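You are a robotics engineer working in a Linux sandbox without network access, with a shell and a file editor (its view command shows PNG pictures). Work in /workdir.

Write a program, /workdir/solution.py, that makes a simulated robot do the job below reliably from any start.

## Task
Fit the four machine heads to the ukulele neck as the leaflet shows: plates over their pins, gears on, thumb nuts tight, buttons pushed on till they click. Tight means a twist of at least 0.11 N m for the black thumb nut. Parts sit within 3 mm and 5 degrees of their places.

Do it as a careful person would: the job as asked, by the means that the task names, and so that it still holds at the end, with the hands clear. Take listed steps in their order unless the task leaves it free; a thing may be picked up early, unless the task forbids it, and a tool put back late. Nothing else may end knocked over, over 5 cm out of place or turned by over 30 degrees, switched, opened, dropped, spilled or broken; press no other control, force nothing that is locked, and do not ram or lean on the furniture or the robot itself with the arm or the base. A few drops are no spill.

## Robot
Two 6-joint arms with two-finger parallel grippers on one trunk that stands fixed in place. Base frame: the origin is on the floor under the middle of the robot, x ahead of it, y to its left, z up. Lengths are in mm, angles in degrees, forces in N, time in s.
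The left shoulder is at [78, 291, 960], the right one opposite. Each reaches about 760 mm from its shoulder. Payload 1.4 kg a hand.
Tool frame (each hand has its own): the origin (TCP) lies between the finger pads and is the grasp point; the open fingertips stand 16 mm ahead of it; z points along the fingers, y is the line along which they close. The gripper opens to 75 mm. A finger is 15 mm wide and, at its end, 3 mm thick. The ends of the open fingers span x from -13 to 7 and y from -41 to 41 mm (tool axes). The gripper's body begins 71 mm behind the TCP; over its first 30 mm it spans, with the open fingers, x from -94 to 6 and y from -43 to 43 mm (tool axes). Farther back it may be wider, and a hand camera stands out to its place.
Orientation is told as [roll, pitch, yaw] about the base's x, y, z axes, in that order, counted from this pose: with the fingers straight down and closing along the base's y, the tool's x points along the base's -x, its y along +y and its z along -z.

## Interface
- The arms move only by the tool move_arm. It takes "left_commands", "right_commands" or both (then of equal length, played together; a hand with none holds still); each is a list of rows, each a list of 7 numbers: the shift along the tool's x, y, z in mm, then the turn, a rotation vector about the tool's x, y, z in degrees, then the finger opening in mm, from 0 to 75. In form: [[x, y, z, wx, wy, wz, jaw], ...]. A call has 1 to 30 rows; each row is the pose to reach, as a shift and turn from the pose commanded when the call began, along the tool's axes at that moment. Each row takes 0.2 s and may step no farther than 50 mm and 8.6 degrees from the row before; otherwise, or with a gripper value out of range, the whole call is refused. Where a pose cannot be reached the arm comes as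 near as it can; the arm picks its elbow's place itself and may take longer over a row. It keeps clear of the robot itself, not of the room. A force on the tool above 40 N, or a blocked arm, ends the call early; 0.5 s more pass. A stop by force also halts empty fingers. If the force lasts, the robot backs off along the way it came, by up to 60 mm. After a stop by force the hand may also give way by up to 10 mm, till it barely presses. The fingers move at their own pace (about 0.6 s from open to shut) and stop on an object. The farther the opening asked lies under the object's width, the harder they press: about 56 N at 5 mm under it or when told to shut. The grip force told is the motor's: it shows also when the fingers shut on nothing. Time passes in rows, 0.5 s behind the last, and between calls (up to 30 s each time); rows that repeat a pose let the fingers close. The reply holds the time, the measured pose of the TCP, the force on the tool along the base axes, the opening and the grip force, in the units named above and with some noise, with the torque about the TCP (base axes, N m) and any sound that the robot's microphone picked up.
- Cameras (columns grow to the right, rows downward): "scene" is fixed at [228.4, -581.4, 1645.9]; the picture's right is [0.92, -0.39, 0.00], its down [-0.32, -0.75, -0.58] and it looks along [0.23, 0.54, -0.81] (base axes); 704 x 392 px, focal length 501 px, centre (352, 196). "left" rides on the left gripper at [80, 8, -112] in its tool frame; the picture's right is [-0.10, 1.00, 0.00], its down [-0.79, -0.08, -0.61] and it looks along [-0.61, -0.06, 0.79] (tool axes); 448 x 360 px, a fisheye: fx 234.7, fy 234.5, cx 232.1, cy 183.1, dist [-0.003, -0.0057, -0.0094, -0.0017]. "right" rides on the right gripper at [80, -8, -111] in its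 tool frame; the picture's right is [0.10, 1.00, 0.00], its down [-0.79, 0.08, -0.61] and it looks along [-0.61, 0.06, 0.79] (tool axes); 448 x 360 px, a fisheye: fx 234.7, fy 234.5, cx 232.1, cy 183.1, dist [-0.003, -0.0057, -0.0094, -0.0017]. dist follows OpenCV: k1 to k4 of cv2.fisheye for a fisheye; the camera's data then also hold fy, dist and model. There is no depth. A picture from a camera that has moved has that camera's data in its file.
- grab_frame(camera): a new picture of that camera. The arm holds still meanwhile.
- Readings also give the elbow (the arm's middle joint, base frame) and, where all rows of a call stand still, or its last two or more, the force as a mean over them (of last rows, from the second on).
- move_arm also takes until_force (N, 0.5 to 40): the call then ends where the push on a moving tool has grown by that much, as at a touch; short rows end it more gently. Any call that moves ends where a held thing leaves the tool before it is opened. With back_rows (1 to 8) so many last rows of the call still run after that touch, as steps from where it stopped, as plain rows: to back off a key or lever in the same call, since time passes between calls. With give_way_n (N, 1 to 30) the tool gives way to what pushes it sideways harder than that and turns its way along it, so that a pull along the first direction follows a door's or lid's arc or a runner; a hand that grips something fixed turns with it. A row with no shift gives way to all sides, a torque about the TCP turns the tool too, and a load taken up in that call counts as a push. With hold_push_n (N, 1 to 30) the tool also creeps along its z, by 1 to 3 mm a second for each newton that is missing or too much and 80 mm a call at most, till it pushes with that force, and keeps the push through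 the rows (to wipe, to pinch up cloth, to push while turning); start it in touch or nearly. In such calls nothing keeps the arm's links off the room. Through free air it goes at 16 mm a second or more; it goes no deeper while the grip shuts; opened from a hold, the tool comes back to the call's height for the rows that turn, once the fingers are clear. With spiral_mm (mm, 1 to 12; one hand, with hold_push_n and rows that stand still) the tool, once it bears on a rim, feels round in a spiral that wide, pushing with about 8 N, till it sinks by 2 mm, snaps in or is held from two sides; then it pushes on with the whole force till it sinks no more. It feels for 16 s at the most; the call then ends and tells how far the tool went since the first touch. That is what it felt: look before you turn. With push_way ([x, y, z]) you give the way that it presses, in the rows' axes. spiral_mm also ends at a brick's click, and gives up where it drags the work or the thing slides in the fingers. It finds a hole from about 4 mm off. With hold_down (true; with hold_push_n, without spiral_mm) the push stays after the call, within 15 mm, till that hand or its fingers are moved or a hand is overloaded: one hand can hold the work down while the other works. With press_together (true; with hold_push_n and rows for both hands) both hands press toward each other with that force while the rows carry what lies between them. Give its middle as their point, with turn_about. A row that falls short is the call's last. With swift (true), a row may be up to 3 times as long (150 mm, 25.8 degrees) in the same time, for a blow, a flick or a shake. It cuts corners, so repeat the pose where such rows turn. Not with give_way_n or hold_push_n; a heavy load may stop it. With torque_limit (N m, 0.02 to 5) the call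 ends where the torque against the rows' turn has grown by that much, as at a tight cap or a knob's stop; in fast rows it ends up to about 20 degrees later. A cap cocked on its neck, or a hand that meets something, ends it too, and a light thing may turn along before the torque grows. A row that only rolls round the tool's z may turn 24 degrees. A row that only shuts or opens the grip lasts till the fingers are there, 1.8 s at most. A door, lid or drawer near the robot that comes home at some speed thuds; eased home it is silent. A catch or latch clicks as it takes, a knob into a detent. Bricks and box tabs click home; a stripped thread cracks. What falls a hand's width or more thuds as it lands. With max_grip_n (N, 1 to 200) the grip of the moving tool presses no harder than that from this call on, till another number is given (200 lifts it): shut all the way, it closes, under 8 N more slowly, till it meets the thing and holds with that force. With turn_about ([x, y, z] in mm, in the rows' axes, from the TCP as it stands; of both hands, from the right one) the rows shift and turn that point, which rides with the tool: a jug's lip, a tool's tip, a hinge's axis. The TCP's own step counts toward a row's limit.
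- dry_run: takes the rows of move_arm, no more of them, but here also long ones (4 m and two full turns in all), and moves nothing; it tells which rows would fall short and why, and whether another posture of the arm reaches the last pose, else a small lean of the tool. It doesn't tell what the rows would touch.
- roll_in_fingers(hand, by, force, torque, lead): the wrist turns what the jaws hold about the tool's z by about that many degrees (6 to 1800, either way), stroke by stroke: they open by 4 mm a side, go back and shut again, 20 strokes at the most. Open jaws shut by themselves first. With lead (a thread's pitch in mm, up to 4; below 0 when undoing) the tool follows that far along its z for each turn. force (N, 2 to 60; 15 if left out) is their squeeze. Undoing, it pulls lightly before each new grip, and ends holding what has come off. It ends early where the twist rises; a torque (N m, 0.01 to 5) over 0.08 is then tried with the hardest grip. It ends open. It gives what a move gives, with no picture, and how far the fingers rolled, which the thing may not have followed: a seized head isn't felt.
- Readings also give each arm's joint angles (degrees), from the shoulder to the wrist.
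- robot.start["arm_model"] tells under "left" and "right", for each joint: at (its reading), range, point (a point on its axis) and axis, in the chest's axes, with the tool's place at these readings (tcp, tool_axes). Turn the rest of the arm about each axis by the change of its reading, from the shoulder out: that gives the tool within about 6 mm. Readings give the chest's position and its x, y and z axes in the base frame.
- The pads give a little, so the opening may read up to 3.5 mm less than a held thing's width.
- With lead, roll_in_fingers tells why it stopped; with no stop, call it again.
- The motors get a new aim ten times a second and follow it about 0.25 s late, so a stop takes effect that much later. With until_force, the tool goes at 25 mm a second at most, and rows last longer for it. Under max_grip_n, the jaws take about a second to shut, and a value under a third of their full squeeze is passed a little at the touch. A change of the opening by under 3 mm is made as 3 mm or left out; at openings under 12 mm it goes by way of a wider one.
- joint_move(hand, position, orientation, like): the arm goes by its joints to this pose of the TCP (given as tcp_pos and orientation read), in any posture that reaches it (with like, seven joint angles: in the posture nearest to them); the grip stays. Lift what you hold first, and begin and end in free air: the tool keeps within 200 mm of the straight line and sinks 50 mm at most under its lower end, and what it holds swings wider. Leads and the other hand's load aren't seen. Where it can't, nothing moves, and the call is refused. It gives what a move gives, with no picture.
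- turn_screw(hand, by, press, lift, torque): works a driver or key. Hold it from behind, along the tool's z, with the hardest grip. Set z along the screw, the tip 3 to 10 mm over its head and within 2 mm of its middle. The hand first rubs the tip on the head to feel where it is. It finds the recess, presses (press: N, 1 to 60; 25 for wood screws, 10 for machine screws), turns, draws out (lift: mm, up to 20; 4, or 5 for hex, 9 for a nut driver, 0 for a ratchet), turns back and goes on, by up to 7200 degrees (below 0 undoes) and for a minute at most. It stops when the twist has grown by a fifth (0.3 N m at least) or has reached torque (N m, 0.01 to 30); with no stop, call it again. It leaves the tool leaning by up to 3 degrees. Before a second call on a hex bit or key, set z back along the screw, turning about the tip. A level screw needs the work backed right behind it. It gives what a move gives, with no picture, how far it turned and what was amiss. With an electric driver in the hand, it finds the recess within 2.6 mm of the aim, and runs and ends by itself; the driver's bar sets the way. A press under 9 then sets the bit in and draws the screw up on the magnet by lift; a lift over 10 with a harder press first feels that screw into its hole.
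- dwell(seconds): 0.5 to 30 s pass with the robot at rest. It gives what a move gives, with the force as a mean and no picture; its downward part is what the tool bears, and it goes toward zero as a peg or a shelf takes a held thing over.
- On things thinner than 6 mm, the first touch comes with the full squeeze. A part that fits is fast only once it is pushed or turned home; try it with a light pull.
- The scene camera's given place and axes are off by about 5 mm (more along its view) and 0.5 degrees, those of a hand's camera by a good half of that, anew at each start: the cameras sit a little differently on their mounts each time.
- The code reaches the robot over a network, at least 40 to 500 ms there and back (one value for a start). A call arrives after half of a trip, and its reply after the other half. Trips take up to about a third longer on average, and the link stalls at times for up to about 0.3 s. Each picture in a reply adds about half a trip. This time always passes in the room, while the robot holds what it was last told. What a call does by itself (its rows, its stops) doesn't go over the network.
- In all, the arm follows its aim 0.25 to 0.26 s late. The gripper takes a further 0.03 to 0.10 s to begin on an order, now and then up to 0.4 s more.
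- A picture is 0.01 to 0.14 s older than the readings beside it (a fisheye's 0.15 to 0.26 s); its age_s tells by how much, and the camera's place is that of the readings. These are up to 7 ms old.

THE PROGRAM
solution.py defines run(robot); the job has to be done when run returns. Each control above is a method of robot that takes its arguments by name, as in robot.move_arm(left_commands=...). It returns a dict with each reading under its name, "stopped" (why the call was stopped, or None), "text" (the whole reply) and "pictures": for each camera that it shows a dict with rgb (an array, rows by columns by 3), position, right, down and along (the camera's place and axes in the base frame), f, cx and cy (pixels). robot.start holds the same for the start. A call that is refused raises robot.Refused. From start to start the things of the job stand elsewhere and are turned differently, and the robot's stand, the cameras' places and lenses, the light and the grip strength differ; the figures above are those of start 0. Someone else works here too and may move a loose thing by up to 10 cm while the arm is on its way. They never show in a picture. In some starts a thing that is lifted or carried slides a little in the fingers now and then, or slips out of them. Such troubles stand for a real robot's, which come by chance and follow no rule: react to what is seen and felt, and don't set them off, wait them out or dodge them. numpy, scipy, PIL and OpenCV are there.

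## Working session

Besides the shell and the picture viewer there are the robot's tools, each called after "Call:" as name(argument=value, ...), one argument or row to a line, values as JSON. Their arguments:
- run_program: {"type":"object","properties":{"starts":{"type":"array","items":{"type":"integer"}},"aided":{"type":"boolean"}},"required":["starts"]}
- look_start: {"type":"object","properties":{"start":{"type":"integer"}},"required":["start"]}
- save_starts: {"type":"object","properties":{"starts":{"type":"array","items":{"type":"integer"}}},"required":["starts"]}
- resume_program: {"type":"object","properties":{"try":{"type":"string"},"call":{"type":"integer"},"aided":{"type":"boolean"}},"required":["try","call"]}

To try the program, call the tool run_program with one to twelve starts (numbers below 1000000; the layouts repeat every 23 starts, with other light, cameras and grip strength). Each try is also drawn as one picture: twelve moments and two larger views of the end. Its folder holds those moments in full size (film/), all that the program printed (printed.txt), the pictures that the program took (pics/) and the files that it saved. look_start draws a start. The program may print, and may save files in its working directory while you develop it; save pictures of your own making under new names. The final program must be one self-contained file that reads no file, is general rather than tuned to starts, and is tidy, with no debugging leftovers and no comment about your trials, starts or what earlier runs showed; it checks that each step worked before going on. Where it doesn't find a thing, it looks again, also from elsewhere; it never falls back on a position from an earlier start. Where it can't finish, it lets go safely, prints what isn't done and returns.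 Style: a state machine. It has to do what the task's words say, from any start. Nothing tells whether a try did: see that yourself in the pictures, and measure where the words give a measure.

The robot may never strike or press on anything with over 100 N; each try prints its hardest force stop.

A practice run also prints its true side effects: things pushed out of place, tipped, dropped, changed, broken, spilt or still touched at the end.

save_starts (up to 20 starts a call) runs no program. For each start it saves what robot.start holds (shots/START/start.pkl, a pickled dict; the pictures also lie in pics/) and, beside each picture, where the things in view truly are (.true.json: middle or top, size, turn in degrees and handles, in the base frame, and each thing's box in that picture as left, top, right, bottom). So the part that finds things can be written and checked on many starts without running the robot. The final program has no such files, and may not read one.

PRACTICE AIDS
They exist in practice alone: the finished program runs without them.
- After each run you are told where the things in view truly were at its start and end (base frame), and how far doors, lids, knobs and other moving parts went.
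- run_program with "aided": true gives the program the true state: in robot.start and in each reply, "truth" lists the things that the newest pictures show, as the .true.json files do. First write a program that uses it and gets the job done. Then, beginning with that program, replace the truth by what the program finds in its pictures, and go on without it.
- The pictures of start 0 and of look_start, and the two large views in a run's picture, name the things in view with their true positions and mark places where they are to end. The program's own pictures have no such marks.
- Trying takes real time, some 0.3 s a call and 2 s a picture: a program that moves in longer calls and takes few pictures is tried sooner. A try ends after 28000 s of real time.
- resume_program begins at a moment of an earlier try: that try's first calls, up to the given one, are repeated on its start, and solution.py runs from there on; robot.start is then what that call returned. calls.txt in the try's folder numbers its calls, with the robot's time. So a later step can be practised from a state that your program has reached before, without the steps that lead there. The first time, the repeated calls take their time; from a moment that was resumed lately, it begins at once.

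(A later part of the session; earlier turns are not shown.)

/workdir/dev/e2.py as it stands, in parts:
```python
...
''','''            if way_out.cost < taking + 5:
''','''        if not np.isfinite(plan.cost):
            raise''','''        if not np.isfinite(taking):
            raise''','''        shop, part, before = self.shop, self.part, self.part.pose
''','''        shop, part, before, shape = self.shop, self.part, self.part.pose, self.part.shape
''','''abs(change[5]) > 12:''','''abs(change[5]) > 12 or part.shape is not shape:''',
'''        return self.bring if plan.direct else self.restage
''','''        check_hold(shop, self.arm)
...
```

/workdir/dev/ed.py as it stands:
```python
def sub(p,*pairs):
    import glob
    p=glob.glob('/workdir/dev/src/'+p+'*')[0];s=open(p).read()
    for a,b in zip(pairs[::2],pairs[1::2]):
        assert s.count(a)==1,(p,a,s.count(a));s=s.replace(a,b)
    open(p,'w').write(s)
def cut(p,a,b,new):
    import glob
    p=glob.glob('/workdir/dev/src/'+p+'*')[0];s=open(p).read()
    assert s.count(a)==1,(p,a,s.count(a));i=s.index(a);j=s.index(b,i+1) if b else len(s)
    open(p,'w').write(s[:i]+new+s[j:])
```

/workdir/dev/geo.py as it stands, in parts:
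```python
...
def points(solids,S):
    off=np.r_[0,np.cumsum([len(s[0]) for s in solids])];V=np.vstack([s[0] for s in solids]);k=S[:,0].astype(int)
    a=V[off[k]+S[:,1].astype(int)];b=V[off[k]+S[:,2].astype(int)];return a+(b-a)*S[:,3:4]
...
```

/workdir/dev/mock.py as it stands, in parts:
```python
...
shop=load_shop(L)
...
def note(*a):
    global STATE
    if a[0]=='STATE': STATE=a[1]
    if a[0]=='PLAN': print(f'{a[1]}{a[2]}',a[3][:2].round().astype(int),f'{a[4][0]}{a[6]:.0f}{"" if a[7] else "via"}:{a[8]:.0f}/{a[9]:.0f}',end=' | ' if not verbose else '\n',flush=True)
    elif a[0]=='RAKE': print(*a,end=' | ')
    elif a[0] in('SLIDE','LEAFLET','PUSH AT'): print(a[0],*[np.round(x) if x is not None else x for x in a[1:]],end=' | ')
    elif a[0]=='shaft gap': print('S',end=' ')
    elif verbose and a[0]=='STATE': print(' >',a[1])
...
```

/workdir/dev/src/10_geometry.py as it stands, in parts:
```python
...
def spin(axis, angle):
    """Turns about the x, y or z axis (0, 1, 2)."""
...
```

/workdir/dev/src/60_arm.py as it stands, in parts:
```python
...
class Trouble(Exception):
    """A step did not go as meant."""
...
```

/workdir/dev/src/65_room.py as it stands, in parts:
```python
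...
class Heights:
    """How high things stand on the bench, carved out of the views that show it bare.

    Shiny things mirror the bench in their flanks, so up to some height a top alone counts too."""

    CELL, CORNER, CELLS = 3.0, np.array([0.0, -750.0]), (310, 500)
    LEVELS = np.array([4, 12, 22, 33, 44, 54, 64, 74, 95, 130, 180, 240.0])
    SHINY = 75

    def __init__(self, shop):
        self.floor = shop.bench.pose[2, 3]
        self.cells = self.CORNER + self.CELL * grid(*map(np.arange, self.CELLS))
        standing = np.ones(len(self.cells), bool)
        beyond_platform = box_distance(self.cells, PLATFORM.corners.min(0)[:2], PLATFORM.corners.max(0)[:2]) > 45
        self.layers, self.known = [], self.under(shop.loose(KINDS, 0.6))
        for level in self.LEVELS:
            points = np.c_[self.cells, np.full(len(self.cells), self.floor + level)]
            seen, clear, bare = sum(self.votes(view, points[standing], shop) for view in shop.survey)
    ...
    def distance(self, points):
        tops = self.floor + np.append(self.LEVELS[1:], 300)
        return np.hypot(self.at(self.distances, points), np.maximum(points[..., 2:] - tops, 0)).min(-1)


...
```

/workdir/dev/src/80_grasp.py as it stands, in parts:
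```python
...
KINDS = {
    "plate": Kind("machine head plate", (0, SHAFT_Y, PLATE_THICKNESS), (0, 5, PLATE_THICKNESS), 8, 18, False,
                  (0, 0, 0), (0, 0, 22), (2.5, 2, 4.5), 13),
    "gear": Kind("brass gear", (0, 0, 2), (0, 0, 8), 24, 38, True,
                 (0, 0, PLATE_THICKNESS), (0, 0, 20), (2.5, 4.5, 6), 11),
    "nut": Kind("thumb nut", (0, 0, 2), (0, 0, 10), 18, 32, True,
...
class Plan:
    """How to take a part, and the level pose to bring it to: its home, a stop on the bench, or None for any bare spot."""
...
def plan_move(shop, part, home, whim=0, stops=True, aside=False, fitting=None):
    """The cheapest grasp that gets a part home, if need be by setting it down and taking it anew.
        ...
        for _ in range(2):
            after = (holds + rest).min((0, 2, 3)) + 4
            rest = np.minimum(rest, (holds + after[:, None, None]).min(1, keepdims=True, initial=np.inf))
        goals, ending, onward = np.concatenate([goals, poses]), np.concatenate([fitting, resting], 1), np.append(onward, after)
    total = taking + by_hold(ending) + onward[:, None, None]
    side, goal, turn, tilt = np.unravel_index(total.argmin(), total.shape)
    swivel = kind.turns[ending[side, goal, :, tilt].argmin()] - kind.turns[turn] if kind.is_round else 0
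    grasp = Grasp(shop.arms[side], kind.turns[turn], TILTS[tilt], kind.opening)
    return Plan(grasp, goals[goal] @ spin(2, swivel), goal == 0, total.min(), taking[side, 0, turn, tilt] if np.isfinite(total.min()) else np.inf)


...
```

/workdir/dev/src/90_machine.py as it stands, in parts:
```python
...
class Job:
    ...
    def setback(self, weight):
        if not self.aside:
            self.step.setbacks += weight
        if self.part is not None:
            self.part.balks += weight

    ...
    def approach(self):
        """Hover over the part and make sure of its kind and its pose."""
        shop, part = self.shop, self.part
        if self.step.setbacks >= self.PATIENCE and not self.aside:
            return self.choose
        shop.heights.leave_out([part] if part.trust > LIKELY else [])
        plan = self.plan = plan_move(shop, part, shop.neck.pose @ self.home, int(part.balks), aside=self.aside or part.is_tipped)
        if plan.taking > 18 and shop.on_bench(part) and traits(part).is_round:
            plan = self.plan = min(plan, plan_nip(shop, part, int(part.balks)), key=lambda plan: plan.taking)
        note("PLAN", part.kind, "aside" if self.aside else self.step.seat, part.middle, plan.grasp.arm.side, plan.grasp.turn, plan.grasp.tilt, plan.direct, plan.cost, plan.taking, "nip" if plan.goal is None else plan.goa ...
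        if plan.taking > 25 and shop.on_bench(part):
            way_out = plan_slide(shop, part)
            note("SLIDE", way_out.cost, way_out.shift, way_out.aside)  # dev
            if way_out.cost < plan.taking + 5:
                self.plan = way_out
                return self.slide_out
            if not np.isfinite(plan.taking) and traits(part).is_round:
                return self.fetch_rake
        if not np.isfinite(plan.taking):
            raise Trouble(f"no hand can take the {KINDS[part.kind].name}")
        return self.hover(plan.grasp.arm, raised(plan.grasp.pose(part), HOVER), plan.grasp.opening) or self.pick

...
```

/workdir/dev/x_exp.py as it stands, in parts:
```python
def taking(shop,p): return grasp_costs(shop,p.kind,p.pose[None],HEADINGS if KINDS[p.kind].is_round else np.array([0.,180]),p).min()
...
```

View /workdir/out/m.png

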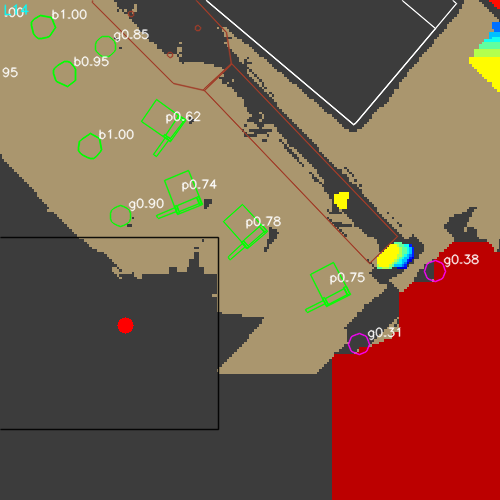

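```bash
cd /workdir && python3 - <<'E'
import sys;sys.path.insert(0,'dev')
from ed import *
sub('65','''    SHINY = 75
''','''    SHINY = 75
    excess = 0
''','''np.maximum(points[..., 2:] - tops, 0)).min(-1)''','''np.maximum(points[..., 2:] - tops, 0)).min(-1) + self.excess''')
sub('80','''    return Plan(grasp, goals[goal] @ spin(2, swivel), goal == 0, total.min(), taking[side, 0, turn, tilt] if np.isfinite(total.min()) else np.inf)
''','''    first = taking[side, 0, turn, tilt] if np.isfinite(total.min()) else taking.min()
    return Plan(grasp, goals[goal] @ spin(2, swivel), goal == 0, total.min(), first)


def plan_squeeze(shop, part, home):
    """The last resort in a corner. What few views show is carved out too wide, so the hand may come nearer to it."""
    for shop.heights.excess in (7, 14, 21):
        plan = plan_move(shop, part, home)
        if np.isfinite(plan.cost):
            break
    shop.heights.excess = 0
    return plan
''')
sub('90','''        if not np.isfinite(plan.taking):
            raise Trouble(f"no hand can take the {KINDS[part.kind].name}")
''','''        if not np.isfinite(plan.cost):
            plan = self.plan = plan_squeeze(shop, part, shop.neck.pose @ self.home)
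            note("PLAN", part.kind, "squeeze", part.middle, plan.grasp.arm.side, plan.grasp.turn, plan.grasp.tilt, plan.direct, plan.cost, plan.taking)  # dev
        if not np.isfinite(plan.cost):
            raise Trouble(f"no hand can take the {KINDS[part.kind].name} to its place")
''')
E
(timeout 500 python3 dev/mock.py 14 > out/mock/14.txt 2>&1 &) ; timeout 500 python3 dev/mock.py 9; sleep 15; cat out/mock/14.txt; cat dev/src/85_skills.py
```

```text
LAYOUT 9
nutaside [ 600 -161] r20via:29/15 | plate0 [467 -51] l-30:inf/inf | SLIDE 13.0 [-48.  13.   0.] [0. 0. 0.] | plate0 [ 429 -162] r15:6/3 | plate1 [ 345 -263] r10:6/2 | plate2 [ 432 -400] r15via:23/4 | plate2 [ 420 -144] r30:12/4 | plate3 [419 -39] l15via:19/3 | plate3 [390 -60] r20:9/3 | gear0 [321 179] r20:8/3 | gear1 [519  55] l35:14/6 | gear2 [571  52] l40:18/9 | gear3 [747 177] l52via:38/38 | SLIDE 22.0 [-43. -25.   0.] [6. 0. 0.] | gear3 [704 152] l45:19/6 | nut0 [ 365 -188] r20:6/3 | S nut1 [456  14] r10:6/4 | S nut2 [594 104] l30:9/4 | S nut3 [321  -9] r20:6/3 | S button0 [ 344 -123] r10:5/2 | button1 [390  18] r10:5/2 | button2 [427  66] l10via:20/2 | button2 [327 -15] r45:11/5 | button3 [429 136] l10via:18/2 | button3 [327 -15] r35:9/4 | All four machine heads are fitted.
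sim 2113 cpu 59
LAYOUT 14
PUSH AT 1 [  0. 100.   0.  38.] 32.0 | LEAFLET [ 86. -35. -50.   0.  -0.   6.] | gearaside [ 394 -277] r-5via:17/5 | plate0 [ 103 -536] l-30:inf/inf | SLIDE inf None None | platesqueeze [ 103 -536] r15:9/6 | plate1 [ 295 -339] r10:8/4 | plate2 [ 170 -435] l-30:inf/inf | SLIDE 51.0 [ -65. -113.    0.] [4. 4. 0.] | plate2 [ 105 -548] r30via:20/5 | plate2 [ 468 -165] r10:6/2 | plate3 [ 214 -359] l-30:inf/inf | SLIDE 10.0 [50.  0.  0.] [0. 0. 0.] | plate3 [ 264 -359] r10via:15/3 | plate3 [ 468 -165] r10:6/2 | gear0 [ 520 -137] r10:6/2 | gear1 [ 348 -118] r10:5/2 | gear2 [387 -81] r10:6/2 | gear3 [ 191 -295] r-30via:17/17 | gear3 [ 309 -213] r10:5/2 | nut0 [ 496 -219] r10:5/2 | S nut1 [ 565 -215] r10:5/3 | S nut2 [476  14] r15:5/3 | S nut3 [451 -76] r10:5/2 | S button0 [ 418 -202] r10:5/2 | button1 [ 421 -125] r10:5/2 | button2 [ 361 -229] r20:7/3 | button3 [ 275 -258] l-30:inf/inf | SLIDE 9.0 [26. 15.  0.] [0. 0. 0.] | button3 [ 301 -243] r5via:15/3 | button3 [ 435 -186] r15:6/3 | All four machine heads are fitted.
sim 2144 cpu 60


# ------------------------------------------------------------------------------------- skills

ON_BENCH = np.array([3, 3, 0, 0, 0, 8.0])
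ON_HEADSTOCK = np.array([1.2, 1.2, 0.8, 3, 3, 5])
AS_TAKEN = np.array([0.8, 0.4, 0.4, 0.8, 0.8, 1.5])
IN_HAND = {"plate": np.array([2.5, 1, 2.5, 5, 8, 5]), "gear": np.array([2.5, 1, 2.5, 3, 8, 0]),
           "nut": np.array([2.5, 1, 2.5, 1, 2.5, 0]), "button": np.array([2.5, 1, 2.5, 3, 8, 5])}
ON_SEAT = np.array([0.4, 0.4, 0.3, 0.5, 0.5, 1.5])
ON_PIN = np.array([0.5, 0.5, 0.2, 0.2, 0.2, 2.5])
OFF_SEAT = np.array([2, 2, 5, 5, 5, 5.0])


class Missing(Trouble):
    """A part is not where it was last seen."""


def slack_of(part, slack):
    """An upright round part's turn about its own axis doesn't show."""
    return slack * (1, 1, 1, 1, 1, not traits(part).is_round)


def lying_doubt(shop, part):
    return slack_of(part, ON_BENCH if shop.on_bench(part) else ON_HEADSTOCK)


def lay(shop, part, pose, doubt):
    """From now on the part lies near this pose: flat on the bench, or as it has fallen on the headstock."""
    part.parent, part.local = shop.bench, inverse(shop.bench.pose) @ pose
    if not shop.on_headstock(carry(pose, part.shape.middle)):
        part.local = flat(*part.local[:2, 3], 0, yaw_of(part.local))
    shop.belief.reset(part, np.zeros(6))
    shop.belief.loosen(part, doubt * lying_doubt(shop, part))


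def hand_for(arm, pose):
    """The hand's pose that gives its part this pose."""
    return pose @ inverse(arm.held.seen_from(arm.model))


def touch_down(shop, arm, pose, level):
    """Lower the fingers' ends on to something at a level over the bench, and learn the hand's height."""
    toe = TOES[carry(pose, TOES)[:, 2].argmin()] - (0, (arm.gap / 2 + 2) * np.clip(10 * pose[2, 1], -1, 1), 0)
    for _ in range(3):
        arm.glide(pose, toe, 2.5 * DOWN)
        if arm.model.pose_at(arm.aimed_joints)[2, 3] < arm.pose[2, 3] - 1.5 or arm.force[2] > 1.5:
            break
        pose = raised(pose, -3)
    above = carry(arm.pose, toe)[2] - shop.bench.pose[2, 3] - level
    if above > 4.5:
        raise Trouble("the fingers came down on top of something")
    shop.note_touch(arm.model, toe, shop.bench, level)


def pick(shop, part, grasp):
    arm, kind, lies_low = grasp.arm, traits(part), shop.on_bench(part)
    height = max(part.shape.corners[:, 2].max() + 3, 15)
    arm.move([arm.model.joints_for(raised(grasp.pose(part), height - kind.pinch[2]))], grasp.opening, settle=True)
    view = shop.look(arm)
    seen = lies_low and shop.measure(view, part, slack=lying_doubt(shop, part)) or shop.measure(view, part, 0.25)
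    if not seen and shop.shows(view, part) and not part.is_shy:
        raise Missing(f"the {kind.name} has gone")
    if lies_low:
        level = PLATE_THICKNESS * (part.kind == "plate")
        touch_down(shop, arm, raised(grasp.pose(part), level - kind.pinch[2]), level)
    arm.glide(grasp.pose(part))
    note("pick off", twist_of(inverse(grasp.pose(part)) @ arm.pose))  # dev
    if grasp.opening < kind.opening and np.linalg.norm(carry(arm.pose, TIP) - carry(grasp.pose(part), TIP)) > 3.5:
        raise Trouble(f"the fingers do not get round the {kind.name}")
    arm.set_jaw(kind.width + 4, kind.width - 1, 0, 0, 0)
    note("gap", arm.gap, arm.reply[arm.side + "_finger_force"])  # dev
    if not -4 < arm.gap - kind.width < 2.5:
        raise Trouble(f"the fingers did not close on the {kind.name}")
    take_over(arm, part, grasp)


def take_over(arm, part, grasp):
    """The part is in the fingers: they have centred it and turned it square."""
    kind, hand = traits(part), arm.pose
    pinch = carry(part.pose, kind.pinch)
    pinch -= hand[:3, 1] * ((pinch - hand[:3, 3]) @ hand[:3, 1])
    heading = np.degrees(np.arctan2(-hand[0, 1], hand[1, 1]))
    pose = flat(*pinch, heading) @ spin(0, grasp.cant) @ spin(2, 0 if kind.is_round else -grasp.turn) @ frame(-np.array(kind.pinch))
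    arm.held, arm.hold = part, inverse(hand) @ pose
    part.put(arm.model, arm.hold, slack_of(part, AS_TAKEN))


def lift_off(shop, arm):
    """Lift the held part, slanting away from the neck if it lies close beside it."""
    shifts, part = np.pad(circle(10), ((0, 0), (0, 1))), arm.held
    room = shop.beside_neck(carry(part.pose, part.shape.dots) + shifts[:, None]).min(1)
    away = shifts[room.argmax()] * (room.max() < 16 and not shop.on_headstock(part.middle))
    arm.move([arm.model.joints_for(arm.within_reach(frame(away - rise * DOWN) @ arm.pose)) for rise in (15, HOVER)], step=12)


def check_hold(shop, arm):
    """Look at the held part, and at the neck if it shows. Returns the view."""
    part = arm.held
    if not holds(arm):
        raise Missing(f"the {KINDS[part.kind].name} has slipped out")
    view = shop.look(arm)
    if part.kind == "plate":
        shop.measure(view, part, 0.4, 10, IN_HAND[part.kind])
    else:
        # Gloss and round flanks mislead every picture alike, so these must not add up against how the part was taken.
        part.put(arm.model, arm.hold, slack_of(part, AS_TAKEN))
        as_taken, shifted = (0.55, 0.92) if part.kind == "button" else (0.4, 0.78)
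        if not shop.measure(view, part, as_taken, 10) and shop.measure(view, part, shifted, 10, IN_HAND[part.kind]):
            arm.hold = part.seen_from(arm.model)
    return view


def holds(arm):
    return arm.held is not None and arm.gap > KINDS[arm.held.kind].width - 5


def let_go(shop, arm, parent, opening):
    part, arm.held = arm.held, None
    if part is not None:
        part.hand_over(parent)
    q = arm.model.q
    arm.play([q] * 5, [arm.jaw, arm.jaw, opening, opening, opening], max_grip_n=200)
    arm.lift(18)


def set_down(shop, arm, goal):
    """Lay the held part on the bench."""
    part = arm.held
    shop.travel(arm, hand_for(arm, raised(goal, 25)))
    check_hold(shop, arm)
    arm.glide(hand_for(arm, goal), carry(part.seen_from(arm.model), traits(part).pinch), 3 * DOWN, step=4)
    note("set down at", part.seen_from(shop.bench)[2, 3], arm.force)  # dev
    let_go(shop, arm, shop.bench, traits(part).opening)
    doubt, part.shape = 2 if part.is_tipped else 0.5, SHAPES[part.kind]
    lay(shop, part, part.pose, doubt)


def offset(shop, part, home):
    """The part's twist from its home, which is told in the neck's frame."""
    return twist_of(inverse(home) @ part.seen_from(shop.neck))


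def line_up(shop, arm, goal):
    """Bring the held part to a pose in the neck's frame, looking and correcting."""
    for attempt in range(4):
        view = check_hold(shop, arm)
        off = offset(shop, arm.held, goal)
        note("line up", off)  # dev
        if view.anchored and attempt and np.linalg.norm(off[:3]) < 1.8:
            return
        hand = hand_for(arm, shop.neck.pose @ goal)
        if np.linalg.norm(off[3:]) > 15 or arm.linkage.spare(arm.model.joints_for(hand)) < 1:
            raise Trouble("the part has shifted too far in the fingers")
        arm.glide(hand)


def lower(shop, arm, home, height, force=0, aside=(0, 0)):
    """Bring the held part to a height over its home and press. Returns the height that it gets to."""
    point = arm.held.seen_from(arm.model)[:3, 3]
    arm.glide(hand_for(arm, shop.neck.pose @ flat(*aside, height) @ home), point, force * DOWN)
    note("lower", height, force, offset(shop, arm.held, home), arm.force)  # dev
    return offset(shop, arm.held, home)[2]


def ring(count, radius):
    """Places to try, the first in the middle, then ever farther out."""
    turns = np.arange(count)
    return radius * np.sqrt(turns / (count - 1))[:, None] * np.c_[np.cos(2.4 * turns), np.sin(2.4 * turns)]


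def thread(shop, arm, home):
    """Get the held part's hole over the tip of its post, lifting off and looking again where it misses."""
    kind = KINDS[arm.held.kind]
    for attempt, aside in enumerate(ring(7, 2.5)):
        if kind.rest:
            caught = feel_post(shop, arm, home, aside, (-1) ** attempt)
        else:
            caught = lower(shop, arm, home, kind.threaded, 0, aside) < kind.threaded + 2.5
        if caught:
            return
        lower(shop, arm, home, kind.entry[2] - 1)
        check_hold(shop, arm)
    raise Trouble(f"the {kind.name} misses its post")


def feel_post(shop, arm, home, aside, way):
    """A nut takes in no more than the post's point.

    Whether that already holds it, or else it rests lower at a place than with its face on the post."""
    kind, beside = KINDS["nut"], 6 * way * unit((inverse(shop.neck.pose) @ arm.pose)[:2, 1])
    if lower(shop, arm, home, kind.entry[2], 0, beside) < 9 and np.linalg.norm(offset(shop, arm.held, home)[:2]) < 3.2:
        return lower(shop, arm, home, kind.threaded, 2) < 9
    top = lower(shop, arm, home, kind.threaded + 1, 3, beside)
    lower(shop, arm, home, max(top + 2.5, kind.entry[2] - 2), 0, aside)
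    return 0.8 < top - lower(shop, arm, home, top - 1.8, 3, aside) < 4.5


def work_down(shop, arm, home, height, attempt, lean=6, press=2.0, drag=2.5):
    """Coax the held part past what it has caught on at a height."""
    angle = 2.4 * attempt
    way = arm.pose[:3, 1] * np.cos(angle) + np.cross(arm.pose[:3, 1], DOWN) * np.sin(angle)
    goal = hand_for(arm, shop.neck.pose @ raised(home, height))
    arm.coax(goal, arm.held.seen_from(arm.model)[:3, 3], press * DOWN, drag * way, lean, True)
    note("coax", attempt, offset(shop, arm.held, home), arm.force)  # dev
    return offset(shop, arm.held, home)[2]


def sink(shop, arm, home):
    """Get the held part past the shoulder of its post and down to its home."""
    kind = KINDS[arm.held.kind]
    shoulder = SHOULDER - kind.home[2]
    height = lower(shop, arm, home, shoulder - 3.5)
    for attempt in range(6):
        if height < shoulder - 2:
            return lower(shop, arm, home, 0, 3)
        height = work_down(shop, arm, home, shoulder - 1, attempt)
    raise Trouble(f"the {kind.name} does not go down its post")


def draw_off(shop, arm, home):
    """Draw the held part back the way it went on. False if it is fast."""
    entry = np.array(KINDS[arm.held.kind].entry)
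    way = (shop.neck.pose @ home)[:3, :3] @ unit(entry)
    for _ in range(2):
        left = np.linalg.norm(entry) + 4 - offset(shop, arm.held, home)[:3] @ unit(entry)
        if left < 4:
            return True
        arm.glide(arm.within_reach(frame(left * way) @ arm.pose), arm.held.seen_from(arm.model)[:3, 3])
    return offset(shop, arm.held, home)[:3] @ unit(entry) > np.linalg.norm(entry) - 4


def sits_well(shop, part, home):
    off = offset(shop, part, home)
    note("AFTER", part.kind, off)  # dev
    errors = np.linalg.norm(off[:2]), off[2] - KINDS[part.kind].rest, np.linalg.norm(slack_of(part, off)[3:])
    return np.less(errors, KINDS[part.kind].leeway).all()


def inspect(shop, arm, part, home):
    """Whether a part that was let go at its home sits there, as seen from here or else from elsewhere."""
    for attempt, arm in enumerate((arm, arm, shop.other(arm))):
        if attempt:
            shop.park(shop.other(arm))
            poses, _ = viewpoints(shop, arm, carry(shop.neck.pose @ home, (0, 0, 0)), (150, 180), 95)
            if not len(poses):
                continue
            shop.travel(arm, poses[shop.random.integers(len(poses))], 50)
        part.put(shop.neck, raised(home, KINDS[part.kind].rest), slack_of(part, ON_SEAT))
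        view, support = shop.look(arm), 0.65 if part.kind == "nut" else 0.55
        if view.anchored and shop.measure(view, part, support, slack=slack_of(part, OFF_SEAT)) and sits_well(shop, part, home):
            return True
    return False
```

```bash
cd /workdir && python3 - <<'E'
import sys;sys.path.insert(0,'dev')
from ed import *
sub('90','''            if way_out.cost < plan.taking + 5:
''','''            if min(way_out.cost, plan.taking) > 30 and not part.balks:
                self.setback(0.5)  # moving the other parts first may clear a better way
                return self.choose
            if way_out.cost < plan.taking + 5:
''')
E
(timeout 500 python3 dev/mock.py 14 > out/mock/14.txt 2>&1 &) ; timeout 500 python3 dev/mock.py 3; sleep 25; cat out/mock/14.txt; cat dev/x_guard.py; cat dev/build.py
```

```text
LAYOUT 3
PUSH AT 1 [  0. 100.   0.  38.] 32.0 | LEAFLET [ 80. -83. -50.   0.   0.   6.] | plate0 [394 -46] r40:11/6 | plate1 [ 363 -145] r10:6/2 | plate2 [ 370 -228] r10via:16/2 | plate2 [336 -24] l15:7/3 | plate3 [ 406 -312] r35via:22/5 | plate3 [336 -24] r20:9/3 | gear0 [384 207] l10:6/2 | gear1 [551 205] l15:7/3 | gear2 [391 127] l15:7/3 | gear3 [617 235] l25:9/4 | nut0 [501 188] l10:5/2 | S nut1 [376  36] r10:5/2 | S nut2 [322 212] l15:6/3 | S nut3 [ 440 -138] r45:15/10 | S button0 [268 -70] l10:5/2 | button1 [277 101] r-5:10/6 | button2 [292 160] l-5via:20/3 | button2 [330  93] l25:9/4 | button3 [267  15] l-15via:21/4 | button3 [336  24] r30:9/4 | All four machine heads are fitted.
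sim 2011 cpu 35
LAYOUT 14
PUSH AT 1 [  0. 100.   0.  38.] 32.0 | LEAFLET [ 86. -35. -50.   0.  -0.   6.] | gearaside [ 394 -277] r-5via:17/5 | plate0 [ 103 -536] l-30:inf/inf | SLIDE inf None None | plate0 [ 103 -536] l-30:inf/inf | SLIDE inf None None | platesqueeze [ 103 -536] r15:9/6 | plate1 [ 295 -339] r10:8/4 | plate2 [ 170 -435] l-30:inf/inf | SLIDE 51.0 [ -65. -113.    0.] [4. 4. 0.] | plate2 [ 214 -359] l-30:inf/inf | SLIDE 10.0 [50.  0.  0.] [0. 0. 0.] | plate2 [ 264 -359] r10via:15/3 | plate2 [ 468 -165] r10:6/2 | plate3 [ 170 -435] l-30:inf/inf | SLIDE 27.0 [141. 141.   0.] [0. 0. 0.] | plate3 [ 312 -294] r20via:18/4 | plate3 [ 468 -165] r5:7/3 | gear0 [ 520 -137] r10:6/2 | gear1 [ 348 -118] r10:5/2 | gear2 [387 -81] r10:6/2 | gear3 [ 191 -295] r-30via:17/17 | gear3 [ 309 -213] r10:5/2 | nut0 [ 496 -219] r10:5/2 | _after=Job.after_trouble;_choose=Job.choose
def _guard(self):
    t=_LOG[-1][2].get('t',0)
    return getattr(self,'n',0)>8 or t>4200
def after_trouble(self,state):
    self.n=getattr(self,'n',0)+1
    return self.report if _guard(self) else _after(self,state)
def choose(self):
    return self.finish if _guard(self) else _choose(self)
Job.after_trouble=after_trouble;Job.choose=choose
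import sys,glob,re
def source(extra=(),dev=True,upto='99'):
    s=''.join(open(f).read() for f in sorted(glob.glob('/workdir/dev/src/*.py')) if f.split('/')[-1][:2]<=upto)
    if not dev: return ''.join(l for l in s.splitlines(True) if not l.rstrip().endswith('# dev'))
    return s+''.join('\n\n'+open(f).read() for f in extra)
if __name__=='__main__':
    a=sys.argv[1:]
    open('/workdir/solution.py','w').write(source(dev=False) if a==['final'] else source(a+['/workdir/dev/hook.py']))
```

```bash
cd /workdir && cp -r dev/src bak/src_035 && python3 dev/build.py dev/x_guard.py && python3 -m py_compile solution.py && (nohup nice -n 19 sh -c "seq 0 22 | xargs -P1 -I{} sh -c 'python3 dev/mock.py {} > out/mock/{}.txt 2>&1'" >/dev/null 2>&1 &)
```

```text
(no output)
```

Call:
run_program(
  starts=[55,83,24,26],
  aided=true,
)

```text
start 55: the program ran to its end; ended at 2973 s after 960 calls; force stops 0; side effects: none; picture: runs/035_start55/film.png
truly, at the start (base frame, mm): machine head middle [475.0, -37.0, 746.0], turned -114.0 degrees; brass gear middle [577.0, 68.0, 744.0], turned -173.0 degrees; machine head middle [441.0, -147.0, 746.0], turned -120.0 degrees; brass gear middle [324.0, 186.0, 744.0], turned -118.0 degrees; machine head middle [362.0, -252.0, 746.0], turned -108.0 degrees; brass gear middle [525.0, 70.0, 744.0], turned -139.0 degrees; machine head middle [453.0, -385.0, 746.0], turned -80.0 degrees; brass gear middle [752.0, 199.0, 744.0], turned -163.0 degrees; black thumb nut middle [610.0, -140.0, 745.0], turned -169.0 degrees; tuning button middle [433.0, 146.0, 744.0], turned -75.0 degrees; black thumb nut middle [600.0, 121.0, 745.0], turned 114.0 degrees; tuning button middle [432.0, 77.0, 744.0], turned -83.0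 degrees; black thumb nut middle [377.0, -176.0, 745.0], turned -31.0 degrees; tuning button middle [397.0, 29.0, 744.0], turned -78.0 degrees; black thumb nut middle [463.0, 27.0, 745.0], turned 78.0 degrees; tuning button middle [355.0, -111.0, 744.0], turned -92.0 degrees
truly, at the end (base frame, mm): machine head middle [580.0, -73.0, 796.0], turned 87.0 degrees; brass gear middle [568.0, -6.0, 797.0], turned -166.0 degrees; machine head middle [510.0, -8.0, 796.0], turned -89.0 degrees; brass gear middle [522.0, -7.0, 797.0], turned -106.0 degrees; machine head middle [510.0, -75.0, 796.0], turned -91.0 degrees; brass gear middle [522.0, -74.0, 797.0], turned -89.0 degrees; machine head middle [580.0, -5.0, 796.0], turned 87.0 degrees; brass gear middle [568.0, -74.0, 797.0], turned 148.0 degrees; black thumb nut middle [568.0, -74.0, 806.0], turned 178.0 degrees; tuning button middle [613.0, -59.0, 797.0], turned 87.0 degrees; black thumb nut middle [568.0, -6.0, 806.0], turned 54.0 degrees; tuning button middle [613.0, 9.0, 797.0], turned 87.0 degrees; black thumb nut middle [522.0, -6.0, 806.0], turned -44.0 degrees; tuning button middle [479.0, -24.0, 797.0], turned -89.0 degrees; black thumb nut middle [522.0, -74.0, 806.0], turned 4.0 degrees; tuning button middle [478.0, -91.0, 797.0], turned -91.0 degrees
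put_on: the brass gear misses its post
All four machine heads are fitted.
cpu 217

start 83: the program ran to its end; ended at 2365 s after 788 calls; force stops 0; side effects: none; picture: runs/035_start83/film.png
truly, at the start (base frame, mm): machine head middle [300.0, -339.0, 746.0], turned -124.0 degrees; brass gear middle [397.0, -275.0, 744.0], turned -161.0 degrees; machine head middle [218.0, -360.0, 746.0], turned -155.0 degrees; brass gear middle [521.0, -134.0, 744.0], turned -135.0 degrees; machine head middle [175.0, -438.0, 746.0], turned -135.0 degrees; brass gear middle [348.0, -117.0, 744.0], turned -73.0 degrees; machine head middle [111.0, -538.0, 746.0], turned -154.0 degrees; brass gear middle [196.0, -294.0, 744.0], turned -133.0 degrees; black thumb nut middle [567.0, -211.0, 745.0], turned 21.0 degrees; tuning button middle [421.0, -123.0, 744.0], turned -145.0 degrees; black thumb nut middle [450.0, -74.0, 745.0], turned 66.0 degrees; tuning button middle [420.0, -201.0, 744.0], turned -157.0 degrees; black thumb nut middle [498.0, -216.0, 745.0], turned 177.0 degrees; tuning button middle [365.0, -228.0, 744.0], turned -124.0 degrees; black thumb nut middle [472.0, 16.0, 745.0], turned -28.0 degrees; tuning button middle [277.0, -258.0, 744.0], turned -115.0 degrees
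truly, at the end (base frame, mm): machine head middle [426.0, -295.0, 796.0], turned -135.0 degrees; brass gear middle [468.0, -335.0, 797.0], turned -87.0 degrees; machine head middle [477.0, -342.0, 796.0], turned 45.0 degrees; brass gear middle [387.0, -350.0, 797.0], turned -109.0 degrees; machine head middle [92.0, -446.0, 746.0], turned -156.0 degrees; brass gear middle [436.0, -302.0, 797.0], turned -14.0 degrees; machine head middle [378.0, -343.0, 796.0], turned -136.0 degrees; brass gear middle [196.0, -294.0, 744.0], turned -133.0 degrees; black thumb nut middle [468.0, -335.0, 806.0], turned -50.0 degrees; tuning button middle [345.0, -331.0, 797.0], turned -136.0 degrees; black thumb nut middle [436.0, -303.0, 806.0], turned -5.0 degrees; tuning button middle [392.0, -284.0, 797.0], turned -135.0 degrees; black thumb nut middle [387.0, -351.0, 806.0], turned 103.0 degrees; tuning button middle [511.0, -354.0, 797.0], turned 45.0 degrees; black thumb nut middle [472.0, 16.0, 745.0], turned -28.0 degrees; tuning button middle [277.0, -258.0, 744.0], turned -115.0 degrees
pick: the brass gear has gone
pick: the brass gear has gone
slide_out: the machine head plate has not come along
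approach: no hand can take the machine head plate to its place
approach: no hand can take the machine head plate to its place
approach: no hand can take the machine head plate to its place
approach: no hand can take the machine head plate to its place
approach: no hand can take the machine head plate to its place
Not done: machine head plate 4, brass gear 4, thumb nut 4, tuning button 4
cpu 232

start 24: the program ran to its end; ended at 1159 s after 382 calls; force stops 0; side effects: none; picture: runs/035_start24/film.png
truly, at the start (base frame, mm): machine head middle [412.0, -130.0, 746.0], turned -90.0 degrees; brass gear middle [562.0, 227.0, 744.0], turned -78.0 degrees; machine head middle [420.0, -196.0, 746.0], turned -102.0 degrees; brass gear middle [571.0, 93.0, 744.0], turned -58.0 degrees; machine head middle [441.0, -275.0, 746.0], turned -81.0 degrees; brass gear middle [427.0, 6.0, 744.0], turned 170.0 degrees; machine head middle [357.0, -274.0, 746.0], turned -125.0 degrees; brass gear middle [368.0, 173.0, 744.0], turned 155.0 degrees; black thumb nut middle [475.0, 136.0, 745.0], turned 70.0 degrees; tuning button middle [488.0, 10.0, 744.0], turned -81.0 degrees; black thumb nut middle [473.0, 91.0, 745.0], turned -13.0 degrees; tuning button middle [360.0, 75.0, 744.0], turned -127.0 degrees; black thumb nut middle [424.0, -70.0, 745.0], turned 70.0 degrees; tuning button middle [473.0, -53.0, 744.0], turned -91.0 degrees; black thumb nut middle [338.0, -71.0, 745.0], turned 168.0 degrees; tuning button middle [353.0, -138.0, 744.0], turned -92.0 degrees
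truly, at the end (base frame, mm): machine head middle [580.0, -73.0, 797.0], turned 90.0 degrees; brass gear middle [562.0, 227.0, 744.0], turned -78.0 degrees; machine head middle [510.0, -75.0, 797.0], turned -90.0 degrees; brass gear middle [571.0, 93.0, 744.0], turned -58.0 degrees; machine head middle [510.0, -7.0, 797.0], turned -90.0 degrees; brass gear middle [427.0, 6.0, 744.0], turned 170.0 degrees; machine head middle [580.0, -5.0, 797.0], turned 90.0 degrees; brass gear middle [368.0, 173.0, 744.0], turned 155.0 degrees; black thumb nut middle [475.0, 136.0, 745.0], turned 70.0 degrees; tuning button middle [365.0, 18.0, 744.0], turned -46.0 degrees; black thumb nut middle [473.0, 91.0, 745.0], turned -13.0 degrees; tuning button middle [360.0, 75.0, 744.0], turned -127.0 degrees; black thumb nut middle [424.0, -70.0, 745.0], turned 70.0 degrees; tuning button middle [330.0, -27.0, 744.0], turned -76.0 degrees; black thumb nut middle [338.0, -71.0, 745.0], turned 168.0 degrees; tuning button middle [353.0, -138.0, 744.0], turned -92.0 degrees
bring: the right arm ended early: stopped in row 12 (right hand): the held thing left the tool; the commanded pose is now the measured one
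check: the machine head plate is not in its place
pick: the fingers did not close on the machine head plate
approach: no hand can take the brass gear to its place
approach: no hand can take the brass gear to its place
approach: no hand can take the brass gear to its place
approach: no hand can take the brass gear to its place
approach: no hand can take the brass gear to its place
approach: no hand can take the brass gear to its place
approach: no hand can take the brass gear to its place
Not done: brass gear 1, brass gear 2, brass gear 3, brass gear 4, thumb nut 1, thumb nut 2, thumb nut 3, thumb nut 4, tuning button 1, tuning button 2, tuning button 3, tuning button 4
cpu 283

start 26: the program ran to its end; ended at 2661 s after 867 calls; force stops 0; side effects: none; picture: runs/035_start26/film.png
truly, at the start (base frame, mm): machine head middle [406.0, -42.0, 746.0], turned -55.0 degrees; brass gear middle [400.0, 129.0, 744.0], turned 0.0 degrees; machine head middle [376.0, -141.0, 746.0], turned -90.0 degrees; brass gear middle [558.0, 210.0, 744.0], turned -89.0 degrees; machine head middle [384.0, -223.0, 746.0], turned -87.0 degrees; brass gear middle [390.0, 210.0, 744.0], turned -102.0 degrees; machine head middle [422.0, -307.0, 746.0], turned -124.0 degrees; brass gear middle [624.0, 241.0, 744.0], turned 13.0 degrees; black thumb nut middle [329.0, 214.0, 745.0], turned 167.0 degrees; tuning button middle [300.0, 161.0, 744.0], turned -77.0 degrees; black thumb nut middle [507.0, 192.0, 745.0], turned 100.0 degrees; tuning button middle [286.0, 101.0, 744.0], turned -103.0 degrees; black thumb nut middle [386.0, 39.0, 745.0], turned -121.0 degrees; tuning button middle [277.0, 16.0, 744.0], turned -83.0 degrees; black thumb nut middle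 [453.0, -133.0, 745.0], turned -9.0 degrees; tuning button middle [281.0, -68.0, 744.0], turned -82.0 degrees
truly, at the end (base frame, mm): machine head middle [460.0, 42.0, 796.0], turned -90.0 degrees; brass gear middle [518.0, 44.0, 797.0], turned -99.0 degrees; machine head middle [460.0, -25.0, 796.0], turned -92.0 degrees; brass gear middle [472.0, -24.0, 797.0], turned -169.0 degrees; machine head middle [530.0, 45.0, 796.0], turned 90.0 degrees; brass gear middle [472.0, 44.0, 797.0], turned 179.0 degrees; machine head middle [530.0, -23.0, 796.0], turned 90.0 degrees; brass gear middle [518.0, -24.0, 797.0], turned -48.0 degrees; black thumb nut middle [472.0, 44.0, 806.0], turned 138.0 degrees; tuning button middle [428.0, 27.0, 797.0], turned -90.0 degrees; black thumb nut middle [518.0, 44.0, 806.0], turned 48.0 degrees; tuning button middle [427.0, -40.0, 797.0], turned -92.0 degrees; black thumb nut middle [472.0, -24.0, 806.0], turned 75.0 degrees; tuning button middle [561.0, 61.0, 797.0], turned 90.0 degrees; black thumb nut middle [518.0, -24.0, 806.0], turned 66.0 degrees; tuning button middle [562.0, -7.0, 797.0], turned 90.0 degrees
All four machine heads are fitted.
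cpu 153
```

```bash
cd /workdir; grep -v "line up\|lower\|coax\|STATE\|pick off\|gap\|set down" runs/035_start24/notes.txt | cut -c1-260 | head -70
```

```text
[2 t=4]   see fingers ok sup 0.90 n 102 sur 1.1 [ 0.22  0.72 -2.69 -0.   -0.17 -0.08]
[4 t=8]   see fingers ok sup 0.98 n 98 sur 2.2 [-3.96 -3.27  1.81  0.32 -0.17 -0.04]
[6 t=12]   see fingers ok sup 0.99 n 102 sur 0.4 [ 0.01  0.02 -0.06  0.04 -0.1   0.06]
[8 t=17]   see fingers ok sup 0.93 n 96 sur 0.7 [-0.06  0.07  0.25  0.03 -0.11  0.02]
[8 t=17] neck 0.5996301 520.0 -58.0 749.9 0
[11 t=25]   see neck ok sup 0.92 n 180 sur 2.7 [13.35  2.21 30.61 -1.68  4.11 -1.62]
[13 t=30]   see neck ok sup 0.99 n 105 sur 1.5 [ 3.41 -6.69 -8.71 -0.1   0.29 -0.21]
[15 t=34]   see neck ok sup 0.95 n 136 sur 0.4 [-0.22  0.22 -0.38  0.08  0.15  0.11]
[18 t=43]   see neck ok sup 0.89 n 179 sur 1.4 [-21.3    7.5   -3.81   1.94   1.81  -2.6 ]
[20 t=48]   see neck ok sup 0.90 n 105 sur 0.7 [ 0.68 -0.72 -1.17 -0.1  -0.23  0.01]
[22 t=51]   see neck ok sup 0.71 n 134 sur 1.2 [ 2.14 -2.04 -1.1   0.02 -0.01 -0.04]
[22 t=51] leaflet [  73.91 -124.97  -49.8    -0.      0.     -3.4 ] 171.05196
[24 t=57]   see neck ok sup 0.75 n 212 sur 1.1 [ 0.03  0.44 -1.49 -0.22 -0.    0.  ]
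[26 t=62]   see neck ok sup 0.69 n 219 sur 0.6 [-0.49 -0.1  -0.59  0.16  0.2  -0.22]
[28 t=69]   see neck ok sup 0.71 n 79 sur 1.4 [-2.71 -0.12 -2.68 -0.04  0.42 -0.08]
[30 t=76]   see neck NO sup 0.95 n 37 sur 0.7 [-1.41  1.69 -1.58  0.24 -0.21 -0.1 ]
[33 t=83]   see neck ok sup 0.97 n 89 sur 1.0 [-0.19 -2.5  -0.72 -0.39  0.09 -0.15]
[41 t=109]   see neck ok sup 0.92 n 217 sur 2.9 [ 2.04  1.47 -1.45  0.35  0.4   0.22]
[43 t=115]   see neck ok sup 0.67 n 212 sur 1.1 [ 1.03  2.36 -1.39  0.18  0.12  0.1 ]
[46 t=125]   see neck ok sup 0.90 n 115 sur 1.1 [-0.88  0.73 -1.35 -0.3   0.18 -0.24]
[48 t=131]   see neck NO sup 0.78 n 27 sur 1.5 [-0.94 -1.7  -3.01 -0.32  0.16  0.02]
[52 t=144]   see neck NO sup 0.94 n 16 sur 1.2 [ 0.33 -2.15 -1.66 -0.26 -0.03 -0.17]
[54 t=151]   see neck ok sup 0.78 n 138 sur 1.7 [ 1.46 -2.37 -1.36 -0.34 -0.25  0.09]
[54 t=151] leaflet [  73.33 -127.97  -49.8     0.     -0.     -3.4 ] 320.07736
[56 t=185]   see neck ok sup 0.97 n 204 sur 6.2 [ 6.64  3.71  2.09  0.52 -0.21  0.17]
[58 t=190]   see neck ok sup 0.83 n 214 sur 1.9 [-1.66  0.47 -1.92 -0.2   0.2  -0.06]
[60 t=197]   see neck ok sup 1.00 n 219 sur 2.4 [-0.22  3.26 -0.24  0.34  0.21 -0.03]
[63 t=205]   see neck ok sup 0.87 n 137 sur 1.1 [-0.74 -1.1  -1.44  0.01  0.27 -0.12]
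[66 t=215]   see neck ok sup 0.93 n 119 sur 0.8 [ 0.68 -0.8  -0.27 -0.   -0.01 -0.04]
[69 t=224]   see neck ok sup 0.84 n 134 sur 1.7 [ 0.19  2.99  0.63  0.23 -0.02  0.14]
[69 t=224] FOUND ('plate', 0.82, 432.0, -127.0)
[72 t=240]   see neck ok sup 0.72 n 213 sur 1.2 [ 1.16  1.03 -0.07  0.01 -0.06  0.29]
[74 t=245]   see neck ok sup 0.71 n 214 sur 2.5 [ 0.87 -1.27 -0.59 -0.22 -0.25 -0.41]
[76 t=250]   see neck ok sup 0.76 n 215 sur 0.8 [ 0.79  0.82  0.42 -0.03 -0.08  0.01]
[78 t=255]   see neck ok sup 0.50 n 109 sur 0.8 [ 0.39  0.74 -1.09  0.11  0.04  0.11]
[80 t=261]   see neck ok sup 0.51 n 112 sur 0.9 [-0.96 -1.22  1.28 -0.01 -0.09 -0.18]
[82 t=267]   see neck ok sup 0.70 n 73 sur 0.8 [-1.26 -0.44 -0.5  -0.01  0.15 -0.09]
[82 t=267] FOUND ('plate', 0.8, 432.0, -126.0)
[85 t=283]   see neck ok sup 0.95 n 210 sur 1.9 [ 0.55  1.54 -0.42  0.14  0.15 -0.02]
[87 t=288]   see neck ok sup 0.86 n 210 sur 1.1 [-0.65  0.53 -0.82 -0.09  0.02  0.03]
[89 t=295]   see neck ok sup 0.99 n 218 sur 1.3 [-0.57  0.94  0.03  0.21  0.17 -0.08]
[92 t=304]   see neck ok sup 0.75 n 83 sur 1.3 [-0.99 -1.18 -1.51 -0.06  0.21 -0.15]
[94 t=309]   see neck ok sup 1.00 n 42 sur 2.0 [ 0.61  3.39  1.2   0.22 -0.13  0.28]
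[97 t=317]   see neck ok sup 0.86 n 126 sur 1.4 [ 1.42 -1.03 -0.3  -0.01 -0.02 -0.16]
[99 t=323]   see neck ok sup 1.00 n 86 sur 1.9 [-1.8   2.32 -0.24  0.16  0.17  0.13]
[101 t=329]   see neck NO sup 1.00 n 8 sur 0.5 [-0.22 -0.46 -0.99 -0.04  0.11 -0.04]
[101 t=329] FOUND ('plate', 0.9, 433.0, -123.0) ('plate', 0.87, 464.0, -270.0) ('plate', 0.77, 380.0, -271.0) ('plate', 0.73, 443.0, -191.0)
[101 t=329] SURVEYED ('button', 1.0, 488.0, -49.0) ('button', 1.0, 374.0, 78.0) ('button', 0.99, 503.0, 14.0) ('button', 0.99, 370.0, -137.0) ('nut', 0.97, 439.0, -68.0) ('gear', 0.96, 573.0, 232.0) ('gear', 0.95, 585.0, 97.0) ('gear', 0.94, 380.0, 178.0) ('nu
[101 t=329] PLAN button aside [488.13 -48.92 742.27] right 0.0 30.0 False 17.4 4.73 [348.   -18.   737.82] 0 0
[103 t=363]   see neck ok sup 0.77 n 138 sur 1.9 [-1.26  2.13 -0.21  0.03  0.15  0.28]
[103 t=363]   see button ok sup 1.00 n 48 sur 1.1 [1.79 4.93 0.01 0.01 0.04 1.04]
[103 t=363] confirm button 1.0 0.84 [ 0.02 -0.01  0.    0.    0.   -1.52] True
[105 t=366]   see neck ok sup 0.68 n 95 sur 0.9 [ 0.23  0.69 -0.39 -0.03  0.04  0.06]
[105 t=366]   see button ok sup 1.00 n 51 sur 1.0 [-0.37  0.23 -0.06 -0.    0.04 -0.69]
[106 t=371] touch -1.67
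[110 t=378]   see neck ok sup 0.77 n 116 sur 0.9 [0.02 0.38 0.47 0.02 0.01 0.03]
[110 t=378]   see button ok sup 0.96 n 46 sur 2.3 [ 0.5  -0.09  0.31 -0.2   1.7   0.13]
[112 t=382]   see neck ok sup 0.58 n 57 sur 0.6 [ 0.24 -0.91  0.08 -0.04 -0.02 -0.1 ]
[112 t=382]   see button ok sup 0.93 n 46 sur 1.4 [ 0.79 -0.    0.14 -0.2   0.75  0.14]
[115 t=391] PLAN button aside [502.61  14.21 740.29] right 0.0 45.0 False 23.38 8.61 [384.    21.   735.84] 0 0
[117 t=400]   see neck NO sup 0.43 n 157 sur 1.1 [-0.    1.25 -0.39  0.12  0.    0.11]
[117 t=400]   see button ok sup 1.00 n 51 sur 1.0 [-1.56  3.3   0.25  0.09  0.02  1.14]
[117 t=400] confirm button 1.0 0.81 [-0.17  0.01  0.    0.    0.    0.29] True
[119 t=403]   see neck ok sup 0.80 n 145 sur 2.9 [-0.35  0.32 -1.53  0.22  0.49  0.02]
[119 t=403]   see button ok sup 1.00 n 53 sur 1.4 [ 0.98 -0.73  0.14  0.04  0.    0.36]
[120 t=408] touch 0.04
[124 t=420]   see neck NO sup 0.39 n 127 sur 2.1 [ 1.16  0.98  1.65  0.17 -0.22  0.01]
[124 t=420]   see button ok sup 0.91 n 53 sur 1.3 [ 0.14 -0.05  0.06  0.01  1.03  0.02]
[126 t=424]   see neck ok sup 0.51 n 187 sur 3.9 [-1.48  3.73 -2.19  0.41  0.54  0.32]
[126 t=424]   see button ok sup 1.00 n 53 sur 0.7 [ 0.22 -0.05 -0.02  0.05  0.51  0.36]
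```

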